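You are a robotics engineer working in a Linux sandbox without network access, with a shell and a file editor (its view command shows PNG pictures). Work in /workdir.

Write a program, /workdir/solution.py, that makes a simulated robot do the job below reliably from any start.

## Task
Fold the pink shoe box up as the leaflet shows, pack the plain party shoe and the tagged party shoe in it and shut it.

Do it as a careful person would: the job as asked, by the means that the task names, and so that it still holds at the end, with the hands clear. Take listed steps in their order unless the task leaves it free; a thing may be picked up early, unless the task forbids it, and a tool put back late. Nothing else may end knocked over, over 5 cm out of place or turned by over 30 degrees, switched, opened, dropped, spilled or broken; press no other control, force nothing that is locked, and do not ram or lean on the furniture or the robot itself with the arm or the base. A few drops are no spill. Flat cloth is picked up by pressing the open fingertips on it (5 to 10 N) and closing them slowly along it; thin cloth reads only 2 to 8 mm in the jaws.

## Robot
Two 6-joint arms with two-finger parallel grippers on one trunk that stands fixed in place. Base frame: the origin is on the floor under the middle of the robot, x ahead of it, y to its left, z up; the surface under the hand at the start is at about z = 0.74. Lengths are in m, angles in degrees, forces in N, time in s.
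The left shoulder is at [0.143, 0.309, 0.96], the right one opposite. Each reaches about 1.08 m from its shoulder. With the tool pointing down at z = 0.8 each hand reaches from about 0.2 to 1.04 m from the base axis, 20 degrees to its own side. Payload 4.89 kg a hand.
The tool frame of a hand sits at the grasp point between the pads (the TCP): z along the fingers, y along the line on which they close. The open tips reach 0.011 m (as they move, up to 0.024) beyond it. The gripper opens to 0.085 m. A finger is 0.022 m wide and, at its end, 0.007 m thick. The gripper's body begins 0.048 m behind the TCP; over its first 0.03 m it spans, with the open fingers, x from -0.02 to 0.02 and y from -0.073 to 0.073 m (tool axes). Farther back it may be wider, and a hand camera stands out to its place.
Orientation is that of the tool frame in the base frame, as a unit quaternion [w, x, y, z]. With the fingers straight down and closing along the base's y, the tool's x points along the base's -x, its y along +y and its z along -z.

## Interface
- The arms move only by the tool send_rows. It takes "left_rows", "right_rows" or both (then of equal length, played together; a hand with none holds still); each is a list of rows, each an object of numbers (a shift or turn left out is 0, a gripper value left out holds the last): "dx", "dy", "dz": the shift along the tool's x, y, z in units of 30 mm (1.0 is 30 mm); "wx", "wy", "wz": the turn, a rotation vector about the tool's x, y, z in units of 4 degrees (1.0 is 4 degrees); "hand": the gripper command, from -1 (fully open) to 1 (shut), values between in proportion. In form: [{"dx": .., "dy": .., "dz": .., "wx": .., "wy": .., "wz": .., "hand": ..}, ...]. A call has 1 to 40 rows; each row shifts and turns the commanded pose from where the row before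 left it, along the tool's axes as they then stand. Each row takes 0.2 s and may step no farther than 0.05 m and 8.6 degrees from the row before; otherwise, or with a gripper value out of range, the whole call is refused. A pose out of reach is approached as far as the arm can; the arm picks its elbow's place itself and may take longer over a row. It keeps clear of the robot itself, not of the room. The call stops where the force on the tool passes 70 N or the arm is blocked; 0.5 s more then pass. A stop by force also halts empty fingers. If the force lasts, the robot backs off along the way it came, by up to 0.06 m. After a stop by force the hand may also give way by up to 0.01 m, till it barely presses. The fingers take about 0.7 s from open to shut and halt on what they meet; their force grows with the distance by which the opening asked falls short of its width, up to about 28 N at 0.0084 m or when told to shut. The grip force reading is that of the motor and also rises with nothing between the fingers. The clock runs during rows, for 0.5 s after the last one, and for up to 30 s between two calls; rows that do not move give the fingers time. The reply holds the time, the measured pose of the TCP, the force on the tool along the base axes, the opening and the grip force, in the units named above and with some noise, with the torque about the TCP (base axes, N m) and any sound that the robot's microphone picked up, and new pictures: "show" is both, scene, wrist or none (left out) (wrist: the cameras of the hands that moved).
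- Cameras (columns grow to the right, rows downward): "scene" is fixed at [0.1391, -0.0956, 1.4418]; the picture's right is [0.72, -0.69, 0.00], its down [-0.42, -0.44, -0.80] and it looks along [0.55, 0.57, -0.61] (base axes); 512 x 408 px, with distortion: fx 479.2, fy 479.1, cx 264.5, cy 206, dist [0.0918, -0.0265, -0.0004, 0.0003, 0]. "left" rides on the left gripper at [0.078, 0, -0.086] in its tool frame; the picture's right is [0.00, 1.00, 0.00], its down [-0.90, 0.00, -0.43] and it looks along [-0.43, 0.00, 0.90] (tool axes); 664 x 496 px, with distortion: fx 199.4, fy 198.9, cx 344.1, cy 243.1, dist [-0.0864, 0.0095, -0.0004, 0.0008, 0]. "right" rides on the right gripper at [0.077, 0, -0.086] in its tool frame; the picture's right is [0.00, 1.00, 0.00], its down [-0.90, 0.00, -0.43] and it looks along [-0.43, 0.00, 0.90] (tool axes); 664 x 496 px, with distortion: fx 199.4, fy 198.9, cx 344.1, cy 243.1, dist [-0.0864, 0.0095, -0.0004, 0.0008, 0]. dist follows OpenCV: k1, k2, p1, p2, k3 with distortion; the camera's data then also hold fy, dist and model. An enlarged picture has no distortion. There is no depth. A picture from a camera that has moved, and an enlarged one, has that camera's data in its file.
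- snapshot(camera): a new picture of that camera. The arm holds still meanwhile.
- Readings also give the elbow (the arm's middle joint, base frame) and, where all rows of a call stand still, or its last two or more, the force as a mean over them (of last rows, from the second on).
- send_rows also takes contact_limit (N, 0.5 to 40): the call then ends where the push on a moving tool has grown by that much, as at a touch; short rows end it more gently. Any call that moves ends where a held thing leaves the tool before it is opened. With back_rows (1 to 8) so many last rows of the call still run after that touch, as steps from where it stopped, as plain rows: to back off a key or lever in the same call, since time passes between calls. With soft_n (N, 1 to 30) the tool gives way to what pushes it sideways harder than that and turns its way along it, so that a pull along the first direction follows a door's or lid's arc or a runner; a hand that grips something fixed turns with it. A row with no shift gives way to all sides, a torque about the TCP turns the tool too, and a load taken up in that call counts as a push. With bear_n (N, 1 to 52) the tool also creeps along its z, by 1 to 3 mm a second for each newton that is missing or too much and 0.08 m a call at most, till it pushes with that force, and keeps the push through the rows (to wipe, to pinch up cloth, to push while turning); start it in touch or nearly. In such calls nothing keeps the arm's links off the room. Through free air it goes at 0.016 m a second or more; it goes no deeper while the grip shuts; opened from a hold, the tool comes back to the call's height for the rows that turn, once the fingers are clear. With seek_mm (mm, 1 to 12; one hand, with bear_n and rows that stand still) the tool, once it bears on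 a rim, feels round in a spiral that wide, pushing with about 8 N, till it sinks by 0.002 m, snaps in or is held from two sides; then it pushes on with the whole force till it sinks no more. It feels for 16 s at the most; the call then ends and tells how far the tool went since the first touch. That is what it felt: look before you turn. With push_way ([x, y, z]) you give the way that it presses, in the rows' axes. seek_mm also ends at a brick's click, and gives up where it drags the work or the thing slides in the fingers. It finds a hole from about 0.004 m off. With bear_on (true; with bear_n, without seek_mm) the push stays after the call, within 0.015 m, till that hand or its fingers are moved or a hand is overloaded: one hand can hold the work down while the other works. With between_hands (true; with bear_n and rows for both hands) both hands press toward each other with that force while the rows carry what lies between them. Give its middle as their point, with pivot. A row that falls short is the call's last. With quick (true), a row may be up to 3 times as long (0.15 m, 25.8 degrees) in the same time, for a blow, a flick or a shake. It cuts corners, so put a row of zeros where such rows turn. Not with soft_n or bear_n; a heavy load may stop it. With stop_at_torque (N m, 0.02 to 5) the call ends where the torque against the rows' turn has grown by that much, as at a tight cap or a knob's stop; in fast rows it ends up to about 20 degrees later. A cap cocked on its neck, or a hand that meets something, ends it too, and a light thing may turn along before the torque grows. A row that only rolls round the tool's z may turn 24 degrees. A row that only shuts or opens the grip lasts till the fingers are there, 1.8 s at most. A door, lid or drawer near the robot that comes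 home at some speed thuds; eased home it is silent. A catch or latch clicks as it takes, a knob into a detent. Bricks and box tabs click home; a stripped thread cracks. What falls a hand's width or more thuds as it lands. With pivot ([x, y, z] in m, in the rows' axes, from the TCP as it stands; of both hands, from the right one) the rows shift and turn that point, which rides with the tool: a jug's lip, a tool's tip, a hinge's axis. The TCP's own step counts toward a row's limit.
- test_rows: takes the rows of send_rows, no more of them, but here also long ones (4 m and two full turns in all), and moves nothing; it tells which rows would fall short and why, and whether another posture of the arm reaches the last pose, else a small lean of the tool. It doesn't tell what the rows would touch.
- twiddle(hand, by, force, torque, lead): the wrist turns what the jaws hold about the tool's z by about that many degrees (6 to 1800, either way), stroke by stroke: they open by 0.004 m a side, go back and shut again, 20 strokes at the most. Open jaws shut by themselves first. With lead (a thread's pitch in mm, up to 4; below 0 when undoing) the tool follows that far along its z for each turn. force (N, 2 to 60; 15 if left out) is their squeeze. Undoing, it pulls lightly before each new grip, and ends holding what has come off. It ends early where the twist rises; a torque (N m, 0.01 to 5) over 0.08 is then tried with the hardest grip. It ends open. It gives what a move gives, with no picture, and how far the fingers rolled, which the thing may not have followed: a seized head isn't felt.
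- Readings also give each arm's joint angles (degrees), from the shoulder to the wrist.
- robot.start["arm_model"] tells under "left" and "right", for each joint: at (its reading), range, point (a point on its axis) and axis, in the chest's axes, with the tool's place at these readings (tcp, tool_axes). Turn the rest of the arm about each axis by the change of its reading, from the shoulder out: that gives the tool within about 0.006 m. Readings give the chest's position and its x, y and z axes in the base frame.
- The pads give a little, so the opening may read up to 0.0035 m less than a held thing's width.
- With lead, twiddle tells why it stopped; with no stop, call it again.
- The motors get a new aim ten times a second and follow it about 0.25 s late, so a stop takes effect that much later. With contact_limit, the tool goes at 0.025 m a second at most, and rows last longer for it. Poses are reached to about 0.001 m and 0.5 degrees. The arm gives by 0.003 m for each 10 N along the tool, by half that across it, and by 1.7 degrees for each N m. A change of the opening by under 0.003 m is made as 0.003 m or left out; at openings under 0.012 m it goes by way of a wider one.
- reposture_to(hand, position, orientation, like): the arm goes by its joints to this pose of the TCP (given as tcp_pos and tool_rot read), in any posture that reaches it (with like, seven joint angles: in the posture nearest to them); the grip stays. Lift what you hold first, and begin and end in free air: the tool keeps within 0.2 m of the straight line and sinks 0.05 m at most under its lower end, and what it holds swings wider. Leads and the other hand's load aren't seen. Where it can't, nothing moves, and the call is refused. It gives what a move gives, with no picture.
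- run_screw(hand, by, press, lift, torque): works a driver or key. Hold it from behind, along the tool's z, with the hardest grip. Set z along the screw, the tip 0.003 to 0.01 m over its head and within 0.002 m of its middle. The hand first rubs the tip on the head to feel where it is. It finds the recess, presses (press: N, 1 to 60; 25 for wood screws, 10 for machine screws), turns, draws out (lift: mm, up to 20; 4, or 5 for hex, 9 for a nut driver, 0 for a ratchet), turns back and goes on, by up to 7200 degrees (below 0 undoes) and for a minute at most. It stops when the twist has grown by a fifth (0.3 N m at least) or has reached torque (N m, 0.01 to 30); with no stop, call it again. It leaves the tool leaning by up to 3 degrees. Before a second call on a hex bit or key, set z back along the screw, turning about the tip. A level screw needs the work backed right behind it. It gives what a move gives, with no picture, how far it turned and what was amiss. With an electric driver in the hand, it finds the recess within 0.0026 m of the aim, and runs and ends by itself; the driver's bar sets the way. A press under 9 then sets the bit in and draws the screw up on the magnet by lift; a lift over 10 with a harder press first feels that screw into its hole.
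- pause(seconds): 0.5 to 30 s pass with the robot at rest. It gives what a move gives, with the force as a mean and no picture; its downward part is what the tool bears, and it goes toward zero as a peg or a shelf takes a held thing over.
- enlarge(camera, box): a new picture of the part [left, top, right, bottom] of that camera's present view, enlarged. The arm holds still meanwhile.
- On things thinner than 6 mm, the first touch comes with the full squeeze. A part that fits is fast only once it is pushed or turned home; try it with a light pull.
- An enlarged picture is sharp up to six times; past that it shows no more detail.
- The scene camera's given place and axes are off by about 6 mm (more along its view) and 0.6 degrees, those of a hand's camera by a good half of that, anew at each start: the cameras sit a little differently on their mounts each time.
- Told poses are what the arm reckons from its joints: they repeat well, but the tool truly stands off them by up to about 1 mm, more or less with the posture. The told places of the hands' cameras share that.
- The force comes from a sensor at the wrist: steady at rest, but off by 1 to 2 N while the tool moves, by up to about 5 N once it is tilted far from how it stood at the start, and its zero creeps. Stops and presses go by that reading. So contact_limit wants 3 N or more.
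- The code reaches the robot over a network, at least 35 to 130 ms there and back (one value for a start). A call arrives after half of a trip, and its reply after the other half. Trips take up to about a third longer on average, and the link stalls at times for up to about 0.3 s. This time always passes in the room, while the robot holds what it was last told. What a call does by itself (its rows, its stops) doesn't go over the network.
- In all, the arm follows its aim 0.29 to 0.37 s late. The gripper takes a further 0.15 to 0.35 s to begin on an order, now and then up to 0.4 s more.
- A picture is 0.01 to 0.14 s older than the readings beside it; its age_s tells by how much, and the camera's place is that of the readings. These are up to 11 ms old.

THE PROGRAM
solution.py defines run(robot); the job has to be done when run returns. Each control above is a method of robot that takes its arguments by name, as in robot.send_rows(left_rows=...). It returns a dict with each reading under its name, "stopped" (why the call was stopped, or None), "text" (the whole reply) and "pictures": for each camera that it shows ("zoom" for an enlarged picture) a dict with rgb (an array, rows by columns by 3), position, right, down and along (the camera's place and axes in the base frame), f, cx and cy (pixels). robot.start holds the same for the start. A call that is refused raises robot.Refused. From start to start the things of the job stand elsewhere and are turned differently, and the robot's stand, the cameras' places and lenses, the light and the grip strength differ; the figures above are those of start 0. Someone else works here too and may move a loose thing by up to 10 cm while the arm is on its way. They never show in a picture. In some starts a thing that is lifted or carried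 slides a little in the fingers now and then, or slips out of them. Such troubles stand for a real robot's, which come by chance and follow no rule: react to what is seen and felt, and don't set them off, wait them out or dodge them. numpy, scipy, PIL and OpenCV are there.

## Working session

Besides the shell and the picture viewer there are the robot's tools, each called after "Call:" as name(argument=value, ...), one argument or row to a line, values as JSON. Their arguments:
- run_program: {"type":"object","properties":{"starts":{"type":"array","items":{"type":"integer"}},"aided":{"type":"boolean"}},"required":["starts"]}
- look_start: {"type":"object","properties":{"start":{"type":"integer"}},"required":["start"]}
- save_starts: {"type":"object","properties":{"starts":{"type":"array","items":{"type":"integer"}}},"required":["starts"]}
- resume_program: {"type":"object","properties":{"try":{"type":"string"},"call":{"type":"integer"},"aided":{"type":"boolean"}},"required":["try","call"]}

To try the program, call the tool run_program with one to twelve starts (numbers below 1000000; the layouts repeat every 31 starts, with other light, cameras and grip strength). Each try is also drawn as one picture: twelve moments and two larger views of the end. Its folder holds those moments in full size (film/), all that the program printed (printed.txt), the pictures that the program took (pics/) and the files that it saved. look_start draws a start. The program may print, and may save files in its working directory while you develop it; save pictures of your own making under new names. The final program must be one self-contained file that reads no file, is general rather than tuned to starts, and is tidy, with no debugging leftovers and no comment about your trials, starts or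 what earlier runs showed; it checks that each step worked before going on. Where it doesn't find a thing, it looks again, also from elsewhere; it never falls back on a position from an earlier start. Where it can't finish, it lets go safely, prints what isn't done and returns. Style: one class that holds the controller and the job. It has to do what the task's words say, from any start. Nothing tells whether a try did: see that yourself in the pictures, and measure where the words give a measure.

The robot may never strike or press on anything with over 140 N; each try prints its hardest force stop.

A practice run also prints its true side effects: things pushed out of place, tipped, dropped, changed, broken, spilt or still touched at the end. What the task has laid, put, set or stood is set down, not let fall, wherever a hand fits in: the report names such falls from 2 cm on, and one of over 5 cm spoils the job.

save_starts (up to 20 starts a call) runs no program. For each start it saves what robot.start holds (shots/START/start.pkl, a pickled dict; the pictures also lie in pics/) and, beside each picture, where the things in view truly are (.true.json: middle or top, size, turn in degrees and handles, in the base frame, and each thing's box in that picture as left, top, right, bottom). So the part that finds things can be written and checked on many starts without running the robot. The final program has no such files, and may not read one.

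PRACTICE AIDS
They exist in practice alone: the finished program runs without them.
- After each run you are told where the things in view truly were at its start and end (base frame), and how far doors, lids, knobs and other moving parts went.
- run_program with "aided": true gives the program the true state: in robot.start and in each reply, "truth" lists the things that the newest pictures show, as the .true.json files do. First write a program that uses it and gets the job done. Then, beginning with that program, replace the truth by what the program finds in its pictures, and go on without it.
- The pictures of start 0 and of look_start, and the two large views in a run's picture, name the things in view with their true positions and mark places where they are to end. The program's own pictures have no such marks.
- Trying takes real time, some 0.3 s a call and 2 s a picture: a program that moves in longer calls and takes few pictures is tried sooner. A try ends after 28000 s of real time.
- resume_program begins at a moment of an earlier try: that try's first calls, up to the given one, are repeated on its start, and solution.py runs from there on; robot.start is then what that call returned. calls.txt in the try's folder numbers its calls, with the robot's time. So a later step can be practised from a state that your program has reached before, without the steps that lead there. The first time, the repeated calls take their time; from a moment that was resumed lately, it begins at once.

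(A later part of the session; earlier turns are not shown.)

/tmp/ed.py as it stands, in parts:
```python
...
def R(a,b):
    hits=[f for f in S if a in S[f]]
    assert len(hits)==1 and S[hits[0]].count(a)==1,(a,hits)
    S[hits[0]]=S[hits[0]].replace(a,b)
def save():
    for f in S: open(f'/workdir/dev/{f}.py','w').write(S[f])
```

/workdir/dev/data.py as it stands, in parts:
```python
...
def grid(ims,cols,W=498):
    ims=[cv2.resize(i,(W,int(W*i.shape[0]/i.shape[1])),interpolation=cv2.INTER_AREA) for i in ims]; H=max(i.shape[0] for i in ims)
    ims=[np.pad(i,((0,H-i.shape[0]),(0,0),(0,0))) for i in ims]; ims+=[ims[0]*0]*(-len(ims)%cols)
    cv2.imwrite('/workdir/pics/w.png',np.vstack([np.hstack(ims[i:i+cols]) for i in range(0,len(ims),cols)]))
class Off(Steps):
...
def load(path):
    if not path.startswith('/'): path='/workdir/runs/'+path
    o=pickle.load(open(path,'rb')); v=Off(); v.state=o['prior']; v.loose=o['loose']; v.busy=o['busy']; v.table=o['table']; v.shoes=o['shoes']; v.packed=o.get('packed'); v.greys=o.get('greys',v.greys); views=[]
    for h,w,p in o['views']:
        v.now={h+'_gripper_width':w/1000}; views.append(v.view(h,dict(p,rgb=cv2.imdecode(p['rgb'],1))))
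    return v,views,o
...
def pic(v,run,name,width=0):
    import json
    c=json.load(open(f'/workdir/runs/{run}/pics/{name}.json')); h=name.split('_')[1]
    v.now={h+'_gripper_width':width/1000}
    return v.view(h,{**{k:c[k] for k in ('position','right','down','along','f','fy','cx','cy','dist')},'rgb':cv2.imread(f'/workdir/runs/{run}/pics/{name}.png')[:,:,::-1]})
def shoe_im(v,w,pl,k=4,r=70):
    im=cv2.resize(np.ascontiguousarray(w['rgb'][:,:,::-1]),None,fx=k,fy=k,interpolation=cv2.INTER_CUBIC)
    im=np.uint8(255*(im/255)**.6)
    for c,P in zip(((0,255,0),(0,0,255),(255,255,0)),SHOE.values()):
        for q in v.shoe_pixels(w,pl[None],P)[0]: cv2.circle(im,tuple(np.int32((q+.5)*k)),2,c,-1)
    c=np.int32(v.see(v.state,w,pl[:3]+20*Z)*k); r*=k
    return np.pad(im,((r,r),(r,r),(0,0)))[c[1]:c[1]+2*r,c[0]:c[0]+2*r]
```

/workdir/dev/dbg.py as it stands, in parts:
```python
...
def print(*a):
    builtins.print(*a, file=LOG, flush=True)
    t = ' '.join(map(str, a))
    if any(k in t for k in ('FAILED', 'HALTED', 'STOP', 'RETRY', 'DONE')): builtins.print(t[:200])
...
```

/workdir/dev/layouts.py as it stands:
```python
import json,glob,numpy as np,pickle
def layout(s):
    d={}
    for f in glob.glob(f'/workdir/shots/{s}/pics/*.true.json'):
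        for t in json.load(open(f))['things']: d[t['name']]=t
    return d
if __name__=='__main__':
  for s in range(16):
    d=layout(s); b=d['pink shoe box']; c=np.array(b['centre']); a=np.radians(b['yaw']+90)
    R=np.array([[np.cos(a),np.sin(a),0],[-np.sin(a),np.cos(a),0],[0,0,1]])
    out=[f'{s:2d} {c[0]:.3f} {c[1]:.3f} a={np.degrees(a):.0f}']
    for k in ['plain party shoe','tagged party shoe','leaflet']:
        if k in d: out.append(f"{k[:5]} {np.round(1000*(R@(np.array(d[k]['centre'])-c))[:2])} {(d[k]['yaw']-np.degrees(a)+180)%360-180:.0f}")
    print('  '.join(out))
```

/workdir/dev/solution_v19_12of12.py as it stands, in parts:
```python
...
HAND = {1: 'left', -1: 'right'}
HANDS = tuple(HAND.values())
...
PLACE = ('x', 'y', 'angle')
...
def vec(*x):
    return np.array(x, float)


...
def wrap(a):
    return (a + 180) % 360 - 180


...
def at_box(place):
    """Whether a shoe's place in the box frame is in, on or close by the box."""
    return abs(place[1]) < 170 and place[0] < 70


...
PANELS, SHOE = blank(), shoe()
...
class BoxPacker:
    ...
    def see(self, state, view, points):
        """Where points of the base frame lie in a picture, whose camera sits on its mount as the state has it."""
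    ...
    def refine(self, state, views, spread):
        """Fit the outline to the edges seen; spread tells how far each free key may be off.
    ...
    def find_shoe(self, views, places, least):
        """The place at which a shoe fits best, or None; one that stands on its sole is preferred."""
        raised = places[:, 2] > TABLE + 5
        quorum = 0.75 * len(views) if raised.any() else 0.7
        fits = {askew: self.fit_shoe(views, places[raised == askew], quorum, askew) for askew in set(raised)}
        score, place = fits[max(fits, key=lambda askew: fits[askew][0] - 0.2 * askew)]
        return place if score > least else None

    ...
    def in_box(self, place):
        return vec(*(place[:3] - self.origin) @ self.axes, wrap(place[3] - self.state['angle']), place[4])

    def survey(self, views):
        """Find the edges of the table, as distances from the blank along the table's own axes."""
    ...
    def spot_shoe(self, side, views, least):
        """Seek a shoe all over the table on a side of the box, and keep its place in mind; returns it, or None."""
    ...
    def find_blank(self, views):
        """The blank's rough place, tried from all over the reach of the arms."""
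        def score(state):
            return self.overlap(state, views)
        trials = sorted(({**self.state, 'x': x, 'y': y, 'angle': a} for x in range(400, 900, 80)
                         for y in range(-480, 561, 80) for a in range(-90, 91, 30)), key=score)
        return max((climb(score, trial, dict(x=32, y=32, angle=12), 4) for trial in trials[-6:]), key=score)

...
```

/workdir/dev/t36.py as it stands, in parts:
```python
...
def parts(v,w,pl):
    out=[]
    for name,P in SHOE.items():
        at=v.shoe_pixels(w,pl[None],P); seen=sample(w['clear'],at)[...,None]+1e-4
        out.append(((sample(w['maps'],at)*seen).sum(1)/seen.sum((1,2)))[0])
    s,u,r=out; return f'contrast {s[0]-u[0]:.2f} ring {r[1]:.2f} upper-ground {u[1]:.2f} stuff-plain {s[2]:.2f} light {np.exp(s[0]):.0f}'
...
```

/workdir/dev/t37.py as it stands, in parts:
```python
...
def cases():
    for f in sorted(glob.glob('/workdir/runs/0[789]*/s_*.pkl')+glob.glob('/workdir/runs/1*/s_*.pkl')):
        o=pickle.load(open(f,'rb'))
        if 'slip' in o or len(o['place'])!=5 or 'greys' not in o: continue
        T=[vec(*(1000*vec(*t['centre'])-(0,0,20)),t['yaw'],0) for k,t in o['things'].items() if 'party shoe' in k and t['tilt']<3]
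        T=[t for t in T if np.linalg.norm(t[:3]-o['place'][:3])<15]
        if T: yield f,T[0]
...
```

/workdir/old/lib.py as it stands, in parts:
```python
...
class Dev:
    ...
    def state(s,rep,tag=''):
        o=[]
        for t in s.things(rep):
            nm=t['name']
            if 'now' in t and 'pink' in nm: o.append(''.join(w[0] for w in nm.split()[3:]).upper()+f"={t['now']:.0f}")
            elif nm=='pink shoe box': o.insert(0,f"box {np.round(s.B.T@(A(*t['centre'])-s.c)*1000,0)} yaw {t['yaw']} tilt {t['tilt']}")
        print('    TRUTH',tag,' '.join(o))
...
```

```bash
cd /workdir/runs/121_start424/pics; python3 -c "
import cv2, numpy as np
ims=[cv2.imread(f) for f in ['363_right.png','366_right.png','368_right.png','370_right.png']]
cv2.imwrite('/workdir/pics/s.png', np.vstack([np.hstack(ims[:2]),np.hstack(ims[2:])]))
"; cat 366_right.json; ls | head -30; cd /workdir/dev; cat t36.py; cat t31.py
```

```text
{"position": [0.524, -0.2854, 1.0822], "right": [0.6692, 0.7431, -0.0012], "down": [0.4735, -0.4252, 0.7714], "along": [0.5727, -0.5168, -0.6363], "f": 199.4, "cx": 344.1, "cy": 243.1, "fy": 198.9, "dist": [-0.0864, 0.0095, -0.0004, 0.0008, 0], "model": "radial", "age_s": 0.036}000_left.json
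000_left.png
000_right.json
000_right.png
000_scene.json
000_scene.png
002_left.json
002_left.png
003_right.json
003_right.png
006_left.json
006_left.png
008_left.json
008_left.png
011_left.json
011_left.png
015_right.json
015_right.png
017_right.json
017_right.png
020_right.json
020_right.png
028_left.json
028_left.png
029_right.json
029_right.png
034_left.json
034_left.png
058_left.json
058_left.png
"score parts of recorded shoe fits"
from data import *
ims=[]
def parts(v,w,pl):
    out=[]
    for name,P in SHOE.items():
        at=v.shoe_pixels(w,pl[None],P); seen=sample(w['clear'],at)[...,None]+1e-4
        out.append(((sample(w['maps'],at)*seen).sum(1)/seen.sum((1,2)))[0])
    s,u,r=out; return f'contrast {s[0]-u[0]:.2f} ring {r[1]:.2f} upper-ground {u[1]:.2f} stuff-plain {s[2]:.2f} light {np.exp(s[0]):.0f}'
if __name__=='__main__':
  for f in sys.argv[1:]:
    v,views,o=load(f); w=views[0]; print(f,parts(v,w,o['place']))
    px=v.shoe_pixels(w,o['place'][None],SHOE['ring'])[0]; c=np.int32(px.mean(0)); r=int(max(np.ptp(px,axis=0))*0.7)
    cut=lambda a: cv2.resize(np.pad(a,((200,200),(200,200),(0,0)))[c[1]-r+200:c[1]+r+200,c[0]-r+200:c[0]+r+200],(330,330))
    ims+=[cut(w['rgb'][:,:,::-1]),cut(np.uint8(255*w['maps'][...,[1,2,2]]))]
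  grid(ims,4,300)
"dry plan with the planner's scores"
from t18 import *
import builtins
A=[]
NS['print']=lambda *a,**k: LOG.append(a) if a[0]=='front' else A.append(a) if a[0]=='arrange' else builtins.print(*a) if a[0]=='aside' else None
def aside(s,side,zones,way):
    s.robot.place(s); s.robot.rows.clear(); s.thick=42; s.hover_over=lambda side,place:(place,*s.stance(side,place))
    s.put_down=lambda h,way,hand: (s.shoes.__setitem__(side,s.in_base([way[-1]-(0,0,12,0,0)])[0]),Steps.put_down(s,h,way,hand))
    Steps.set_aside(s,side,zones,way); s.thick=3; r=s.robot.rows; del s.put_down
    seq=np.array([[(h[0]-s.origin)@s.axes for h in row] for row in r])[::2],np.array([[s.axes.T@h[1] for h in row] for row in r])[::2]
    s.out.append(f'ASIDE{side} '+fmt(margins(seq,*place_of(s.state),s.table)))
Plan.set_aside=aside; place_of=NS['place_of']
for n,M in marks().items():
    if len(sys.argv)>1 and str(n) not in sys.argv: continue
    A.clear(); p=plan(M['state'],M['table'],M['shoes'])
    first={}
    for a in A: first.setdefault(a[1],a)
    builtins.print(n,' '.join(f"{a[6]:.0f}({a[8]:.0f})/{min(a[7],default=0):.0f}" for a in list(first.values())[:4]), p if 'ASIDE' in p or len(sys.argv)>1 else '')
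```

View /workdir/pics/s.png

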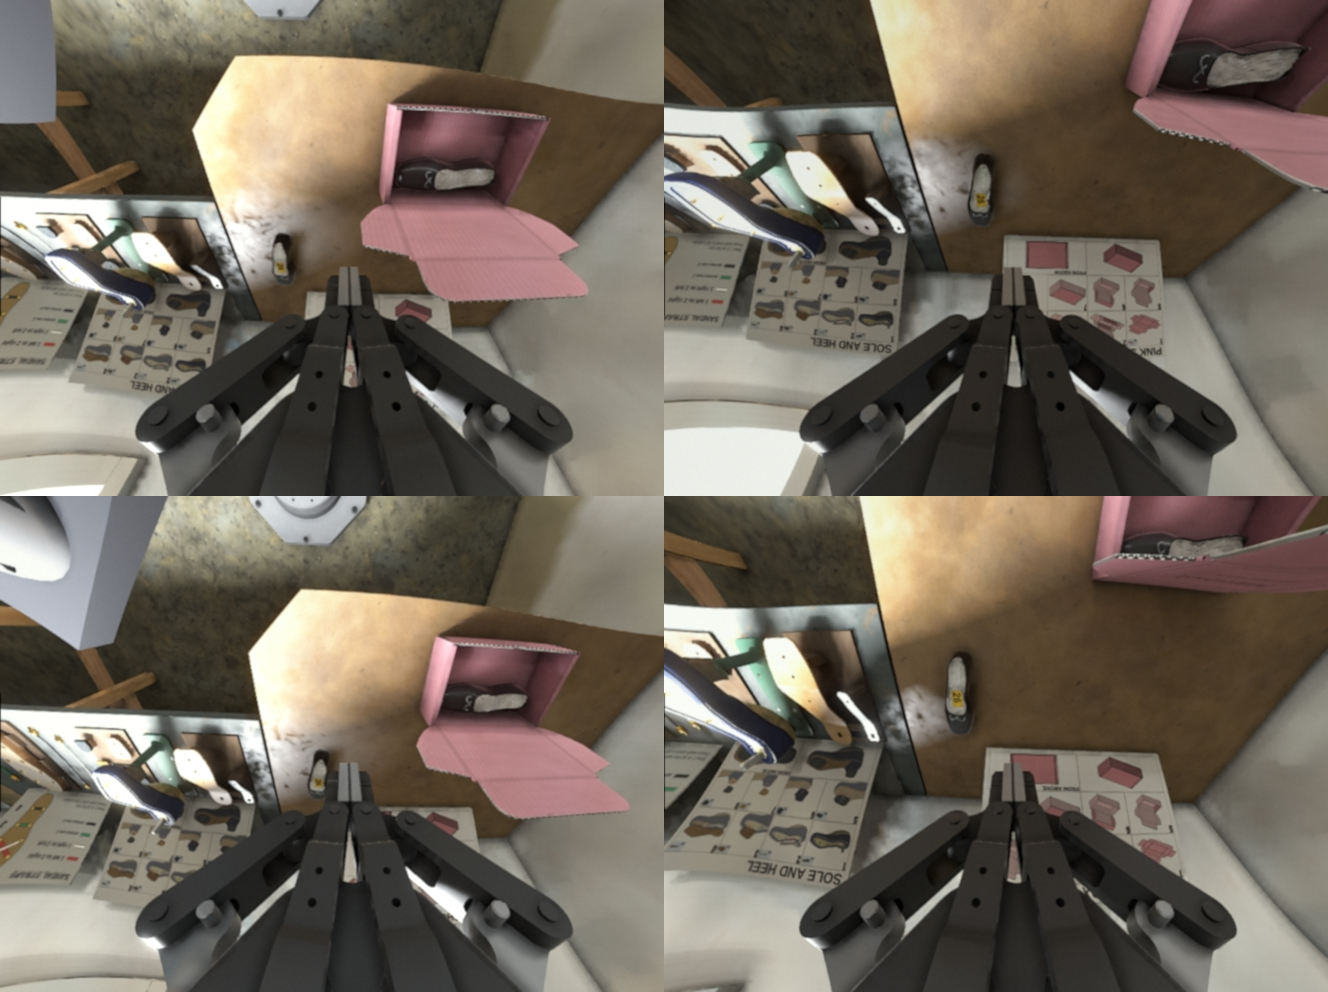

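```bash
cd /workdir/dev; cat data.py; cat t18.py; cat final.py; cat ends.py; cat mk.py
```

```text
import sys,pickle,glob; sys.path.insert(0,'/workdir/dev')
import numpy as np, cv2
from mk import source
from layouts import layout
NS={}; exec(source(),NS); globals().update({k:v for k,v in NS.items() if not k.startswith('__')})
np.set_printoptions(precision=1, suppress=True, linewidth=220)
def start(s): return pickle.load(open(f'/workdir/shots/{s}/start.pkl','rb'))
def grid(ims,cols,W=498):
    ims=[cv2.resize(i,(W,int(W*i.shape[0]/i.shape[1])),interpolation=cv2.INTER_AREA) for i in ims]; H=max(i.shape[0] for i in ims)
    ims=[np.pad(i,((0,H-i.shape[0]),(0,0),(0,0))) for i in ims]; ims+=[ims[0]*0]*(-len(ims)%cols)
    cv2.imwrite('/workdir/pics/w.png',np.vstack([np.hstack(ims[i:i+cols]) for i in range(0,len(ims),cols)]))
class Off(Steps):
    def __init__(s): s.greys={h:[] for h in HANDS}
    def move(s,*a,**k): pass
    def park(s,*a): pass
    def note(s,views,scans,state,counts): s.got=state; s.counts=counts
    def note_slip(s,h,view,place,best,score): s.score=score
    def note_shoe(s,views,score,place): s.got=place; s.score=score
def load(path):
    if not path.startswith('/'): path='/workdir/runs/'+path
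    o=pickle.load(open(path,'rb')); v=Off(); v.state=o['prior']; v.loose=o['loose']; v.busy=o['busy']; v.table=o['table']; v.shoes=o['shoes']; v.packed=o.get('packed'); v.greys=o.get('greys',v.greys); views=[]
    for h,w,p in o['views']:
        v.now={h+'_gripper_width':w/1000}; views.append(v.view(h,dict(p,rgb=cv2.imdecode(p['rgb'],1))))
    return v,views,o
def draw(v,state,view,k=2,crop=True,dots=True,reach=3):
    im=cv2.resize(np.ascontiguousarray(view['rgb'][:,:,::-1]),None,fx=k,fy=k,interpolation=cv2.INTER_CUBIC)
    P,N,_=v.shape(state); px=v.faces(state,view,P,N)
    if dots:
        for p in px: cv2.circle(im,tuple(np.int32(((p+.5)*k-.5)*4)),3,(255,255,0),-1,shift=2)
        for p in v.match(state,view,reach)[1]: cv2.circle(im,tuple(np.int32(((p+.5)*k-.5)*4)),5,(0,255,0),-1,shift=2)
    if crop:
        lo=np.clip(px.min(0)-15,0,None); hi=np.minimum(px.max(0)+15,(664,400)); lo,hi=np.int32(lo*k),np.int32(hi*k); im=im[lo[1]:hi[1],lo[0]:hi[0]]
    return im
def abbr(n): return ''.join(w[0] for w in n.split()).upper()
def pic(v,run,name,width=0):
    import json
    c=json.load(open(f'/workdir/runs/{run}/pics/{name}.json')); h=name.split('_')[1]
    v.now={h+'_gripper_width':width/1000}
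    return v.view(h,{**{k:c[k] for k in ('position','right','down','along','f','fy','cx','cy','dist')},'rgb':cv2.imread(f'/workdir/runs/{run}/pics/{name}.png')[:,:,::-1]})
def shoe_im(v,w,pl,k=4,r=70):
    im=cv2.resize(np.ascontiguousarray(w['rgb'][:,:,::-1]),None,fx=k,fy=k,interpolation=cv2.INTER_CUBIC)
    im=np.uint8(255*(im/255)**.6)
    for c,P in zip(((0,255,0),(0,0,255),(255,255,0)),SHOE.values()):
        for q in v.shoe_pixels(w,pl[None],P)[0]: cv2.circle(im,tuple(np.int32((q+.5)*k)),2,c,-1)
    c=np.int32(v.see(v.state,w,pl[:3]+20*Z)*k); r*=k
    return np.pad(im,((r,r),(r,r),(0,0)))[c[1]:c[1]+2*r,c[0]:c[0]+2*r]
"dry run of the whole job on the surveyed layouts: placements and margins"
from kin import *
S=stages(); place_of=NS['place_of']
LOG=[]
NS['print']=lambda *a,**k: LOG.append(a) if a[0]=='front' else None
class Plan(Dry):
    log=LOG
    def slide(s,goal,depth=0): s.state.update(zip(PLACE,goal))
    drag=slide
    def hold(s,h,spot,axes,above): s.move({h:s.pose(spot+above,axes)}); s.press(h,spot,axes,40)
    def look(s,*a): return []
    def spot_shoe(s,*a): pass
    def achieve(s,step,*a):
        n=step.__name__
        if n=='raise_front':
            s.robot.place(s); s.robot.rows.clear(); step(); r=s.robot.rows
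            S['front']=np.array([[(h[0]-s.origin)@s.axes for h in row] for row in r])[::2],np.array([[s.axes.T@h[1] for h in row] for row in r])[::2]
        if n=='raise_back':
            s.robot.place(s); s.robot.rows.clear(); step(); r=s.robot.rows
            S['back']=np.array([[(h[0]-s.origin)@s.axes for h in row] for row in r])[::2],np.array([[s.axes.T@h[1] for h in row] for row in r])[::2]
        k={'raise_front':'front','raise_back':'back','close_lid':'shut'}.get(n)
        if k: s.rep(k)
    def rep(s,k,extra=''):
        g=[s.state[j] for j in PLACE]; m=margins(S[k],*g,s.table); extra+='R'*(k=='front' and s.log[-1][1]<0) if k=='front' else ''; m.pop('arms') if m['arms']>25 else 0
        dep=((s.origin-s.table['origin'])@s.table['axes'])[0]-s.table['front']
        s.out.append(f"{k[:2]}({g[0]:.0f},{g[1]:.0f},{g[2]:.0f};{dep:.0f}){extra} "+' '.join(f'{k}={v:.0f}' for k,v in m.items() if v<(10 if k[:2] in('j6','be','wa') else 20)))
    def build_side(s,side): s.face(side); s.rep(HAND[side])
    def pack(s,side,u,h):
        a=place_of(s.state); s.make_room(side); b=place_of(s.state); rm=s.room(b,[NS['TRAY']],[s.shoes[side],NS['behind_heel'](s.shoes[side])]).min()
        place=s.in_box(s.shoes.pop(side)); lean,cant=s.stance(side,place)
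        s.out.append(f'{HAND[side][0]}shoe{lean}/{cant} rm{rm:.0f} mv{np.hypot(*(b-a)[:2]):.0f}/{b[2]-a[2]:.0f}')
        s.robot.place(s); s.robot.rows.clear(); s.thick=42; s.hover_over=lambda side,place:(s.move({HAND[side]:[s.viewpoint(side,(130,side*270,275),tool(-25))]+[s.holding(place+(0,0,50,0,0),tool(-lean,-cant),80,b) for b in (130,60)]}),(place,lean,cant))[1]
        s.stow(side,place,u,h); s.thick=3; r=s.robot.rows
        seq=np.array([[(h[0]-s.origin)@s.axes for h in row] for row in r])[::2],np.array([[s.axes.T@h[1] for h in row] for row in r])[::2]
        m=margins(seq,*[s.state[j] for j in PLACE],s.table); s.out[-1]+=' '+' '.join(f'{k}={v:.0f}' for k,v in m.items() if v<(10 if k[:2] in('j6','be','wa') else 20))
def plan(state,table,shoes):
    r=Rec(); d=Plan.__new__(Plan); d.thick=3; Steps.__init__(d,r); d.state.update(state); d.table=table; d.shoes=dict(shoes); d.out=[]; r.place(d)
    for st in (d.walls,d.right_side,d.left_side,d.shoes_in,d.shut): st()
    return '| '.join(d.out)
def marks():
    seen={}
    for f in sorted(glob.glob('/workdir/runs/0[5-9]*/m_calibrate.pkl')+glob.glob('/workdir/runs/1*/m_calibrate.pkl')):
        M=pickle.load(open(f,'rb')); n=int(f.split('start')[1].split('/')[0])%31
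        if M['shoes'] and all(p is not None for p in M['shoes'].values()):
            M['shoes']={k:(p if len(p)==5 else vec(p[0],p[1],740,p[-1],0)) for k,p in M['shoes'].items()}; seen[n]=M if 'votes' in M['table'] or 'votes' not in seen.get(n,M)['table'] else seen[n]
    return dict(sorted(seen.items()))
if __name__=='__main__':
    for n,M in marks().items(): print(n,plan(M['state'],M['table'],M['shoes']))
"final.py : builds the tidy solution.py"
import re,ast
from mk import parts
top,cls=parts()
cls=re.sub(r"class (Vision|Steps)\(\w+\):\n","",cls).replace('class Core:\n','class BoxPacker:\n    """The controller and the job."""\n\n')
out=[]
for l in cls.split('\n'):
    l=re.sub(r"; (self\.(say|ang|heights|shoe_truth|note_slip)|print)\(.*$","",l)
    if re.match(r"\s*(self\.(note|note_shoe|say|ang|heights)\(|print\((f'lifted|'arrange|'aside))",l): continue
    out.append(l)
cls='\n'.join(out)
cls=re.sub(r"    def carry\(.*?\n\n","",cls,flags=re.S)
cls=re.sub(r"self\.carry\(h, (.*)\)\n",r"self.move({h: \1}, step=20, wait=2, retries=0)\n",cls)
cls=re.sub(r"\n{3,}","\n\n",cls).rstrip()+"\n\n\ndef run(robot):\n    BoxPacker(robot).work()\n"
s=re.sub(r"\n{4,}","\n\n\n",top)+cls
ast.parse(s); open('/workdir/solution.py','w').write(s); open('/workdir/dev/final_solution.py','w').write(s)
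print(len(s.split('\n')),'lines; longest',max(map(len,s.split('\n')))); print([l.strip()[:60] for l in s.split('\n') if 'print' in l or '; self' in l])
"ends.py RUNPREFIX : the packed box before shutting, and the last picture, for each start"
import glob,sys,cv2,numpy as np
def crop(f):
    im=cv2.imread(f); g=np.log(cv2.GaussianBlur(im,(0,0),2).astype(np.float32)+6)
    m=np.uint8((g[...,0]+g[...,2]-2*g[...,1]>0.19)&(im.mean(2)>55)); m[260:]=0
    n,l,st,c=cv2.connectedComponentsWithStats(cv2.dilate(m,np.ones((9,9)))); x,y=c[1+st[1:,4].argmax()].astype(int)
    return np.pad(im,((110,110),(110,110),(0,0)))[y+15:y+205,x+5:x+215]
tiles=[]
for d in sorted(glob.glob(f'/workdir/runs/{sys.argv[1]}_start*')):
    R=sorted(glob.glob(d+'/pics/*_right.png')); t=np.vstack([crop(R[-6]),crop(R[-1])]).copy()
    cv2.putText(t,d.split('start')[1],(4,16),0,.55,(0,255,255),2); tiles.append(t)
tiles+=[0*tiles[0]]*(-len(tiles)%6)
cv2.imwrite('/workdir/pics/ends.png',np.vstack([np.hstack(tiles[i:i+6]) for i in range(0,len(tiles),6)]))
"""mk.py [RUN MARK] <<body : builds a dev solution.py"""
import sys,pickle,re
def parts():
    top=cls=''
    for f in ('core','vision','steps'):
        a,b=open(f'/workdir/dev/{f}.py').read().split('#CLASS\n'); top+=a.replace('#TOP\n',''); cls+=b+'\n\n'
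    return top,cls
def source(): return ''.join(parts())
if __name__=='__main__':
    import numpy as np
    s=source()+open('/workdir/dev/dbg.py').read()+'class J(Debug, Steps): pass\ndef run(robot):\n    d = J(Spy(robot))\n'
    if len(sys.argv)>2:
        s+=f"    d.__dict__.update(pickle.loads({open(f'/workdir/runs/{sys.argv[1]}/m_{sys.argv[2]}.pkl','rb').read()!r}))\n"
    body=sys.stdin.read() or "for step in 'calibrate walls right_side left_side shoes_in shut'.split():\n    getattr(d, step)(); d.mark(step)\nprint('DONE')\n"
    s+='    try:\n'+''.join('        '+l+'\n' for l in body.splitlines())+'    except RuntimeError as e:\n        print("FAILED", e); d.mark("failed")\n'
    open('/workdir/solution.py','w').write(s); compile(s,'s','exec')
```

```bash
cd /workdir/dev; cat > t40.py <<'EOF'
"replay the calibration of an unaided run offline"
from data import *
import os,json
def replay(run):
    f=f'/workdir/runs/{run}/cal.pkl'
    v=Off(); v.state=dict.fromkeys(PLACE+tuple(PANELS),0.0); v.loose=set(); v.busy=set(); v.shoes={}; v.packed=None
    if os.path.exists(f): v.__dict__.update(pickle.load(open(f,'rb'))); return v
    names=sorted(n[:-4] for n in os.listdir(f'/workdir/runs/{run}/pics') if n.endswith('png') and 'scene' not in n)
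    for n in names[:2]: pic(v,run,n,85)
    views=[pic(v,run,n) for n in names[2:10]]
    v.state=v.find_blank(views[:2])
    mounts = {(h, i): sigma for h in HANDS for i, sigma in enumerate((2, 2, 5, 0.3, 0.3, 0.3))}
    v.state,c=v.refine(v.state,views,{**dict.fromkeys(PLACE,20),**mounts})
    v.survey(views)
    for side in HAND: v.spot_shoe(side,views,0.9); print(side,round(v.score,2),v.got)
    pickle.dump({k:getattr(v,k) for k in ('state','table','shoes','greys')},open(f,'wb'))
    return v
if __name__=='__main__':
    from t36 import parts
    run='121_start424'; v=replay(run); print({k:np.round(x) for k,x in v.table.items() if k!='axes'})
    v.state.update(x=693,y=-74,angle=-42); ims=[]
    true=vec(669,-492,740,v.shoes[-1][3],0); print('table coords',(true[:3]-v.table['origin'])@v.table['axes'])
    views=[]
    for n in ('363_right','366_right','368_right','370_right'):
        w=pic(v,run,n); v.spot_shoe(-1,[w],1.2); print(n,round(v.score,2),v.got,parts(v,w,v.got))
        if n!='363_right': views.append(w); v.spot_shoe(-1,views,1.2); print('  cum',round(v.score,2),v.got)
        v.find_shoe([w],true[None],0); print('  at true',round(v.score,2),v.got,parts(v,w,v.got))
        ims+=[shoe_im(v,w,v.got,r=50)]
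        c=np.int32(v.see(v.state,w,v.got[:3]+20*Z)); ims+=[cv2.resize(np.uint8(255*w['maps'][c[1]-50:c[1]+50,c[0]-50:c[0]+50][...,[1,2,2]]),(400,400))]
    grid(ims,4,300)
EOF
time python3 t40.py
```

```text
1 1.47 [ 994.6 -121.6  740.   311.2    0. ]
-1 1.09 [ 669.8 -491.7  740.   313.6    0. ]
{'angle': np.float64(-44.0), 'front': np.float64(-176.0), 'back': np.float64(500.0), 'left': np.float64(476.0), 'right': np.float64(-368.0), 'origin': array([ 683., -166.,  740.])}
table coords [ 218.2 -243.     0. ]
363_right 1.19 [ 570.2 -397.2  740.   330.4    0. ] contrast 0.93 ring 0.29 upper-ground 0.13 stuff-plain 0.00 light 214
  at true 1.08 [ 670.  -493.   740.   312.8    0. ] contrast 0.75 ring 0.36 upper-ground 0.09 stuff-plain 0.06 light 137
366_right 1.07 [ 563.9 -561.1  740.   240.     0. ] contrast 0.98 ring 0.11 upper-ground 0.06 stuff-plain 0.00 light 158
  cum 1.07 [ 563.9 -561.1  740.   240.     0. ]
  at true 1.29 [ 671.  -494.   740.   309.6    0. ] contrast 0.84 ring 0.42 upper-ground 0.10 stuff-plain 0.03 light 111
368_right 1.31 [ 393.7 -403.5  740.   244.     0. ] contrast 0.85 ring 0.90 upper-ground 0.52 stuff-plain 0.18 light 171
  cum 1.3 [ 393.2 -401.3  740.   244.8    0. ]
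  at true 0.0 [ 635.  -526.   740.   286.4    0. ] contrast -0.03 ring 0.00 upper-ground 0.00 stuff-plain 0.00 light 145
370_right 1.6 [ 669.2 -492.9  740.   312.     0. ] contrast 0.92 ring 0.61 upper-ground 0.13 stuff-plain 0.02 light 129
  cum 1.27 [ 391.2 -400.3  740.   248.     0. ]
  at true 1.6 [ 669. -493.  740.  312.    0.] contrast 0.92 ring 0.61 upper-ground 0.13 stuff-plain 0.02 light 129
real	0m6.375s
user	0m6.151s
sys	0m0.461s
```

View /workdir/pics/w.png

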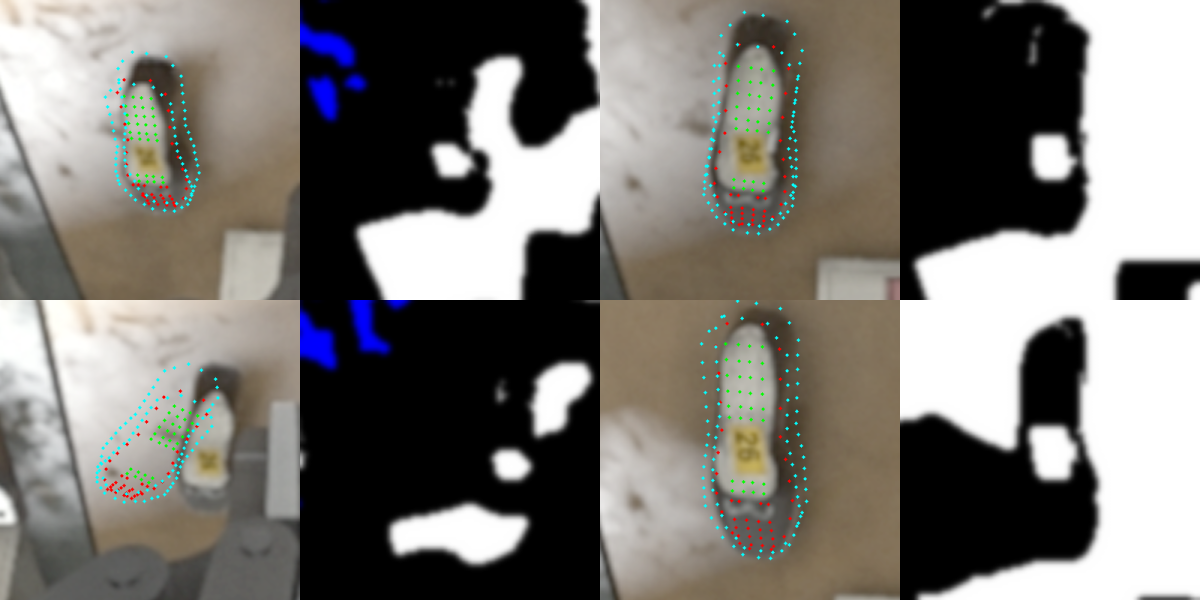

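```bash
cd /workdir; ls runs/*/s_*.pkl | wc -l; ls runs | awk -F_ '{print $1}' | uniq -c | tail -30 | tr '\n' ';'; grep -l "spot_shoe\|shoe_in_box" dev/t*.py; head -c 1500 dev/t35.py; cat dev/ed.py; cat dev/kin.py
```

```text
826
      1 092;      1 093;      1 094;      1 095;      1 096;      1 097;      1 098;      1 099;      1 100;      1 101;      4 102;      1 103;      1 104;      1 105;      1 106;      3 107;      3 108;      4 109;      3 110;      1 111;      3 112;      1 113;      1 114;      2 115;      1 116;      1 117;      1 118;     10 119;     12 120;     12 121;dev/t14.py
dev/t18.py
dev/t23.py
dev/t25.py
dev/t38.py
dev/t40.py
from model import *
G=gripper(40)
def holding(place,hand):
    place=vec(*place); shoe=turn(Z,place[3])@turn(V,place[4]); axes=shoe@hand
    return place[:3]+shoe@vec(-8,0,18)-axes[:,2]*finger_reach(46),axes
def clear(P):
    d=np.hypot(np.maximum(np.abs(P[:,1]-105)-4.6,0),np.maximum(P[:,2]-65,0)); return d.min()
for name,way in dict(now=[(35,90,18),(35,56,18),(-17,52,18),(-12,35,0),(-2,2.6,0)],new=[(35,90,18),(35,56,18),(-17,52,18),(-3,35,0),(0,2.6,0)]).items():
  for lean in (15,25,30,35,40,45):
    out=[]
    for a,b in zip(way,way[1:]):
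        m={k:99 for k in ('cam','link','body')}
        for v,z,p in np.linspace(a,b,9):
            t,R=holding((-5,v,z,-90,p),tool(-lean))
            for k in m: m[k]=min(m[k],clear(G[k]@R.T+t))
        out.append(' '.join(f'{v:3.0f}' for v in m.values()))
    print(name,lean,' | '.join(out))
# the shoe's own clearance
S=np.array([(x,z) for x,z in ((-83,2),(-83,36),(83,2),(85,10),(-70,0),(60,0))],float)
for way in ([(-17,52,18),(-12,35,0),(-2,2.6,0)],[(-17,52,18),(-3,35,0),(0,2.6,0)]):
  for a,b in zip(way,way[1:]):
    for v,z,p in np.linspace(a,b,3):
        P=np.column_stack([S[:,0],0*S[:,0],S[:,1]])@(turn(Z,-90)@turn(V,p)).T+(0,v,z); print(v,z,p,P[:4,1:].round().tolist())
S={f:open(f'/workdir/dev/{f}.py').read() for f in ('core','vision','steps')}
def R(a,b):
    hits=[f for f in S if a in S[f]]
    assert len(hits)==1 and S[hits[0]].count(a)==1,(a,hits)
    S[hits[0]]=S[hits[0]].replace(a,b)
def save():
    for f in S: open(f'/workdir/dev/{f}.py','w').write(S[f])
"vectorised reach model and recorded pose sequences per stage (box frame)"
from data import *
ST=start(10)
class Rec:
    class Refused(Exception): pass
    def __init__(s): s.start=ST; s.rows=[]; s.tag=''; s.stop=None
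    def place(s,d):
        s.p={};s.R={};s.g={}
        for side,h in HAND.items(): s.p[h],s.R[h],s.g[h]=d.lookout(side); d.aim[h]=s.p[h],s.R[h]; d.gap[h]=0
        d.now=s.reply()
    def reply(s,stopped=None,text=''):
        r={'stopped':stopped,'text':text,'clock':0}
        for h in HANDS:
            x,y,z,w=Rotation.from_matrix(s.R[h]).as_quat(); r.update({h+'_tcp_pos':s.p[h]/1000,h+'_tool_rot':[w,x,y,z],h+'_gripper_width':s.g[h]/1000,h+'_force':[0,0,0]})
        return r
    def pause(s,seconds): return s.reply()
    def send_rows(s,left_rows=None,right_rows=None,**o):
        rows={h:r for h,r in (('left',left_rows),('right',right_rows)) if r}
        for i in range(len(next(iter(rows.values())))):
            for h,r in rows.items():
                g=lambda *k:vec(*[r[i].get(x,0) for x in k])
                s.p[h]=s.p[h]+s.R[h]@g('dx','dy','dz')*30; s.R[h]=s.R[h]@Rotation.from_rotvec(g('wx','wy','wz')*4,degrees=True).as_matrix()
                if 'hand' in r[i]: s.g[h]=(1-r[i]['hand'])*42.5
            s.rows.append([(s.p[h].copy(),s.R[h].copy(),s.g[h]) for h in HANDS])
        return s.reply(text='click' if 'bear_n' in o else '')
class Dry(Steps):
    def say(s,*a,**k): pass
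    ang=heights=shoe_truth=say
    def snap(s,h): return None
    def falls_short(s,paths): return False
    def locate(s,*a,**k): return s.state
    def find_shoe(s,views,places,*a,**k): return None
    def excess(s,*a): return 0
    def slip(s,*a): return 0
    def look(s,*a): return []
    def hover_over(s,side,place): return place,s.lean,0
    def width(s,h):
        w=super().width(h); return w or s.thick
NS['print']=lambda *a,**k:None
def record(f,**state):
    r=Rec(); d=Dry.__new__(Dry); d.thick=3; d.lean=0; Steps.__init__(d,r); d.state.update(x=600,y=0,angle=-30,**state); r.place(d); f(d)
    P=np.array([[(h[0]-d.origin)@d.axes for h in row] for row in r.rows]); R=np.array([[d.axes.T@h[1] for h in row] for row in r.rows])
    keep=[0]
    for i in range(1,len(P)):
        if np.abs(P[i]-P[keep[-1]]).max()>15 or np.abs(R[i]-R[keep[-1]]).max()>.07: keep.append(i)
    return P[keep],R[keep]
def un(v): return v/np.linalg.norm(v,axis=-1,keepdims=True)
def arm(side,p,R):
    b=vec(60,420*side,960); z=R[:,:,2]; x=R[:,:,0]; y=R[:,:,1]; W=p-242*z; d=W-b; r=np.hypot(d[:,0],d[:,1])
    phi=np.arctan2(d[:,1],d[:,0])+side*np.arcsin(np.minimum(134/r,1)); f=np.stack([np.cos(phi),np.sin(phi),0*phi],1); o=np.cross(Z,f)
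    a5=-un(np.cross(o,z)); w2=W-100*a5; w1=w2+127*side*o
    rho=((w2-b)*f).sum(1); hh=w2[:,2]-960; L=np.hypot(rho,hh); Lc=np.clip(L,40,816.9)
    al=np.arctan2(hh,rho)+np.arccos(np.clip((425**2+Lc**2-392**2)/(2*425*Lc),-1,1))
    e=b+425*(np.cos(al)[:,None]*f+np.sin(al)[:,None]*Z); sh=b-138*side*o; e0=e-138*side*o; el=e-7*side*o
    caps=[(sh,e0,58),(e0,el,62),(el,w1,45),(w1+40*side*o,w2,48),(w2,W,45),(W-40*z,W+160*z,45),(p-70*z-45*y,p-70*z+45*y,22),(p-100*z,p-100*z+85*x,22),(p-50*z,p+15*z,14)]
    t=np.linspace(0,1,5)[:,None,None]
    pts=np.concatenate([a+t*(c-a) for a,c,_ in caps]).transpose(1,0,2); rad=np.repeat([c[2] for c in caps],5)
    j6=np.degrees(np.arctan2((x*np.cross(z,-a5)).sum(1),(x*-a5).sum(1))); j6=np.degrees(np.unwrap(np.radians(j6)))
    return pts,rad,dict(far=(817-L).min(),near=(r-280).min(),j6=175-np.abs(j6).max())
def margins(seq,x,y,a,table=None,arms=True):
    P,R=seq; B=turn(Z,a); P=P@B.T+vec(x,y,740); R=B@R; out={}; C=[]
    for i,(side,h) in enumerate(HAND.items()):
        pts,rad,m=arm(side,P[:,i],R[:,i]); C.append(pts); out.update({k+h[0].upper():v for k,v in m.items()})
        if table:
            q=(pts-table['origin'])@table['axes']
            if side>0: out['wall']=(table['left']-q[...,1]-rad).min()
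            else:
                bey=table['right']-q[...,1]; fr=table['front']+270-q[...,0]
                out['bench']=(np.minimum(np.maximum(np.maximum(60-bey,q[...,2]-64),fr),np.maximum(np.maximum(240-bey,q[...,2]-156),fr))-rad).min()
    if arms:
        D=np.linalg.norm(C[0][:,:,None]-C[1][:,None],axis=-1)-rad[:,None]-rad; out['arms']=D.min(); out['links']=min(D[:,:15].min(),D[:,:,:15].min())-45
    return out
def shoe_stage(side,u,hgt,lean):
    def f(d):
        d.thick=42; d.lean=lean; d.move({HAND[side]:d.holding((40,side*255,12,0,0),tool(-lean))}); d.robot.rows.clear(); d.stow(side,vec(40,side*255,0,0,0),u,hgt); d.park(side)
    return f
def side_stage(side):
    def f(d):
        d.face=lambda side:None
        for end in (1,-1): d.fold_ear(side,end,'lid')
        d.fold_side(side)
    return f
def pinch(d): d.let_go(*d.pinch_front()); d.park(1)
def shut(d): d.fold_tuck(); d.close_lid(); d.is_shut.__func__; 
def stages():
    S=dict(front=record(lambda d:d.raise_front()),pinch=record(pinch,front=88),back=record(lambda d:d.raise_back(),front=88),
      right=record(side_stage(-1)),left=record(side_stage(1)),spread=record(lambda d:d.push_back()),shut=record(shut))
    for lean in (0,30): S[f'plain{lean}']=record(shoe_stage(1,-5,0,lean)); S[f'tag{lean}']=record(shoe_stage(-1,-29,8,lean))
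    return S
def fmt(m): return ' '.join(f'{k}={v:.0f}' for k,v in m.items() if v<(25 if k[:2]=='j6' else 50))
def table_of(run): return pickle.load(open(f'/workdir/runs/{run}/m_calibrate.pkl','rb'))
if __name__=='__main__':
    S=stages(); T=table_of('065_start15')['table']
    for k,g in dict(front=(630,35,-30),pinch=(630,35,-30),back=(630,10,-45),right=(640,0,-46),left=(590,-20,-22),plain0=(620,0,-42),plain30=(620,0,-42),spread=(620,0,-42),tag0=(620,0,-42),shut=(575,-10,-22)).items():
        print(k,len(S[k][0]),fmt(margins(S[k],*g,T)))
    T=table_of('068_start0')['table']
    for k in S: print('0',k,fmt(margins(S[k],549,478,2,T)))
```

```bash
cd /workdir/dev; for f in core vision steps; do cmp $f.py ${f}_v19.py; done; cat > /tmp/e.py <<'EOF'
from ed import *
R('''        """How well a shoe fits the pictures at each place: light stuffing, a dark upper, card or table round it.

        A place that is in view in fewer pictures than the quorum scores less.
''','''        """How well a shoe fits the pictures at each place: light stuffing, a dark upper, card or table round it.

        Ground that shines has no colour, but is lighter than the upper. A place that is in view in fewer pictures
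        than the quorum scores less.
''')
R("""            fit = np.clip(stuffing[0] - upper[0], -1, 1.1) + 1.4 * ring[1] - 1.2 * upper[1] - stuffing[2]
""","""            ground = np.maximum(ring[1], np.minimum(1.3 * (ring[0] - upper[0]), 0.9))
            fit = np.clip(stuffing[0] - upper[0], -1, 1.1) + 1.4 * ground - 1.2 * upper[1] - stuffing[2]
""")
R("places = places[np.argsort(scores)[-12:]]","places = places[np.argsort(scores)[-24:]]")
R("""        table = self.table
        ahead, across = np.arange(table['front'], table['back'] - 100, 16), np.arange(table['right'], table['left'], 16)
""","""        table = self.table
        ahead = np.arange(table['front'] + 40, table['back'] - 100, 16)
        across = np.arange(table['right'] + 40, table['left'] - 30, 16)
""")
save()
EOF
PYTHONPATH=.:$PYTHONPATH python3 /tmp/e.py; python3 t40.py
cat > t41.py <<'EOF'
"old against new spot_shoe on recorded views"
from data import *
import re
old={}; src=''.join(''.join(x) for x in zip(*[open(f'/workdir/dev/{f}_v19.py').read().replace('#TOP\n','').split('#CLASS\n') for f in ('core','vision','steps')])); exec(src,old)
class Old(old['Steps']):
    def __init__(s): pass
    note_shoe=Off.note_shoe
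files=sorted(glob.glob('/workdir/runs/1*/s_*.pkl')); k=int(sys.argv[1]); seen=set(); out=[]
for f in files[k::2]:
    try: v,views,o=load(f)
    except Exception as e: continue
    if 'slip' in o or 'front' not in v.table or len(views)>2: continue
    key=(f.split('/')[-2],f.split('/')[-1])
    w=Old(); w.__dict__.update(v.__dict__); v.shoes={}; w.shoes={}
    T={(1 if 'plain' in n else -1):t for n,t in o['things'].items() if 'party' in n}
    for side in HAND:
        r=[]
        for x in (w,v):
            x.spot_shoe(side,views,9); e=min([np.linalg.norm(x.got[:2]-1000*vec(*t['centre'][:2]))+abs(wrap(x.got[3]-t['yaw'])) for t in T.values()],default=-1); r+=[x.score,e]
        t=T.get(side); on=t is not None and not at_box(v.in_box(vec(*1000*vec(*t['centre']),0,0)))
        out.append((f[14:],side,len(views),on,*r))
pickle.dump(out,open(f'/tmp/o{k}.pkl','wb'))
EOF
(timeout 500 python3 t41.py 0 & timeout 500 python3 t41.py 1; wait)
```

```text
{'angle': np.float64(-44.0), 'front': np.float64(-176.0), 'back': np.float64(500.0), 'left': np.float64(476.0), 'right': np.float64(-368.0), 'origin': array([ 683., -166.,  740.])}
table coords [ 218.2 -243.     0. ]
363_right 1.93 [ 572.6 -393.1  740.   325.6    0. ] contrast 0.94 ring 0.23 upper-ground 0.09 stuff-plain 0.00 light 211
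  at true 1.08 [ 670.  -493.   740.   312.8    0. ] contrast 0.75 ring 0.36 upper-ground 0.09 stuff-plain 0.06 light 137
366_right 1.26 [ 609.8 -496.1  740.    80.     0. ] contrast 0.71 ring 0.20 upper-ground 0.10 stuff-plain 0.00 light 159
  cum 1.26 [ 609.8 -496.1  740.    80.     0. ]
  at true 1.29 [ 671.  -494.   740.   309.6    0. ] contrast 0.84 ring 0.42 upper-ground 0.10 stuff-plain 0.03 light 111
368_right 1.19 [ 391.  -333.9  740.   270.4    0. ] contrast 0.93 ring 0.97 upper-ground 0.90 stuff-plain 0.00 light 249
  cum 1.23 [ 646.8 -542.5  740.     0.8    0. ]
  at true 0.0 [ 635.  -526.   740.   286.4    0. ] contrast -0.03 ring 0.00 upper-ground 0.00 stuff-plain 0.00 light 145
370_right 1.6 [ 669.1 -492.6  740.   312.     0. ] contrast 0.92 ring 0.61 upper-ground 0.13 stuff-plain 0.02 light 130
  cum 1.19 [ 391.  -333.9  740.   270.4    0. ]
  at true 1.6 [ 669. -493.  740.  312.    0.] contrast 0.92 ring 0.61 upper-ground 0.13 stuff-plain 0.02 light 129
```

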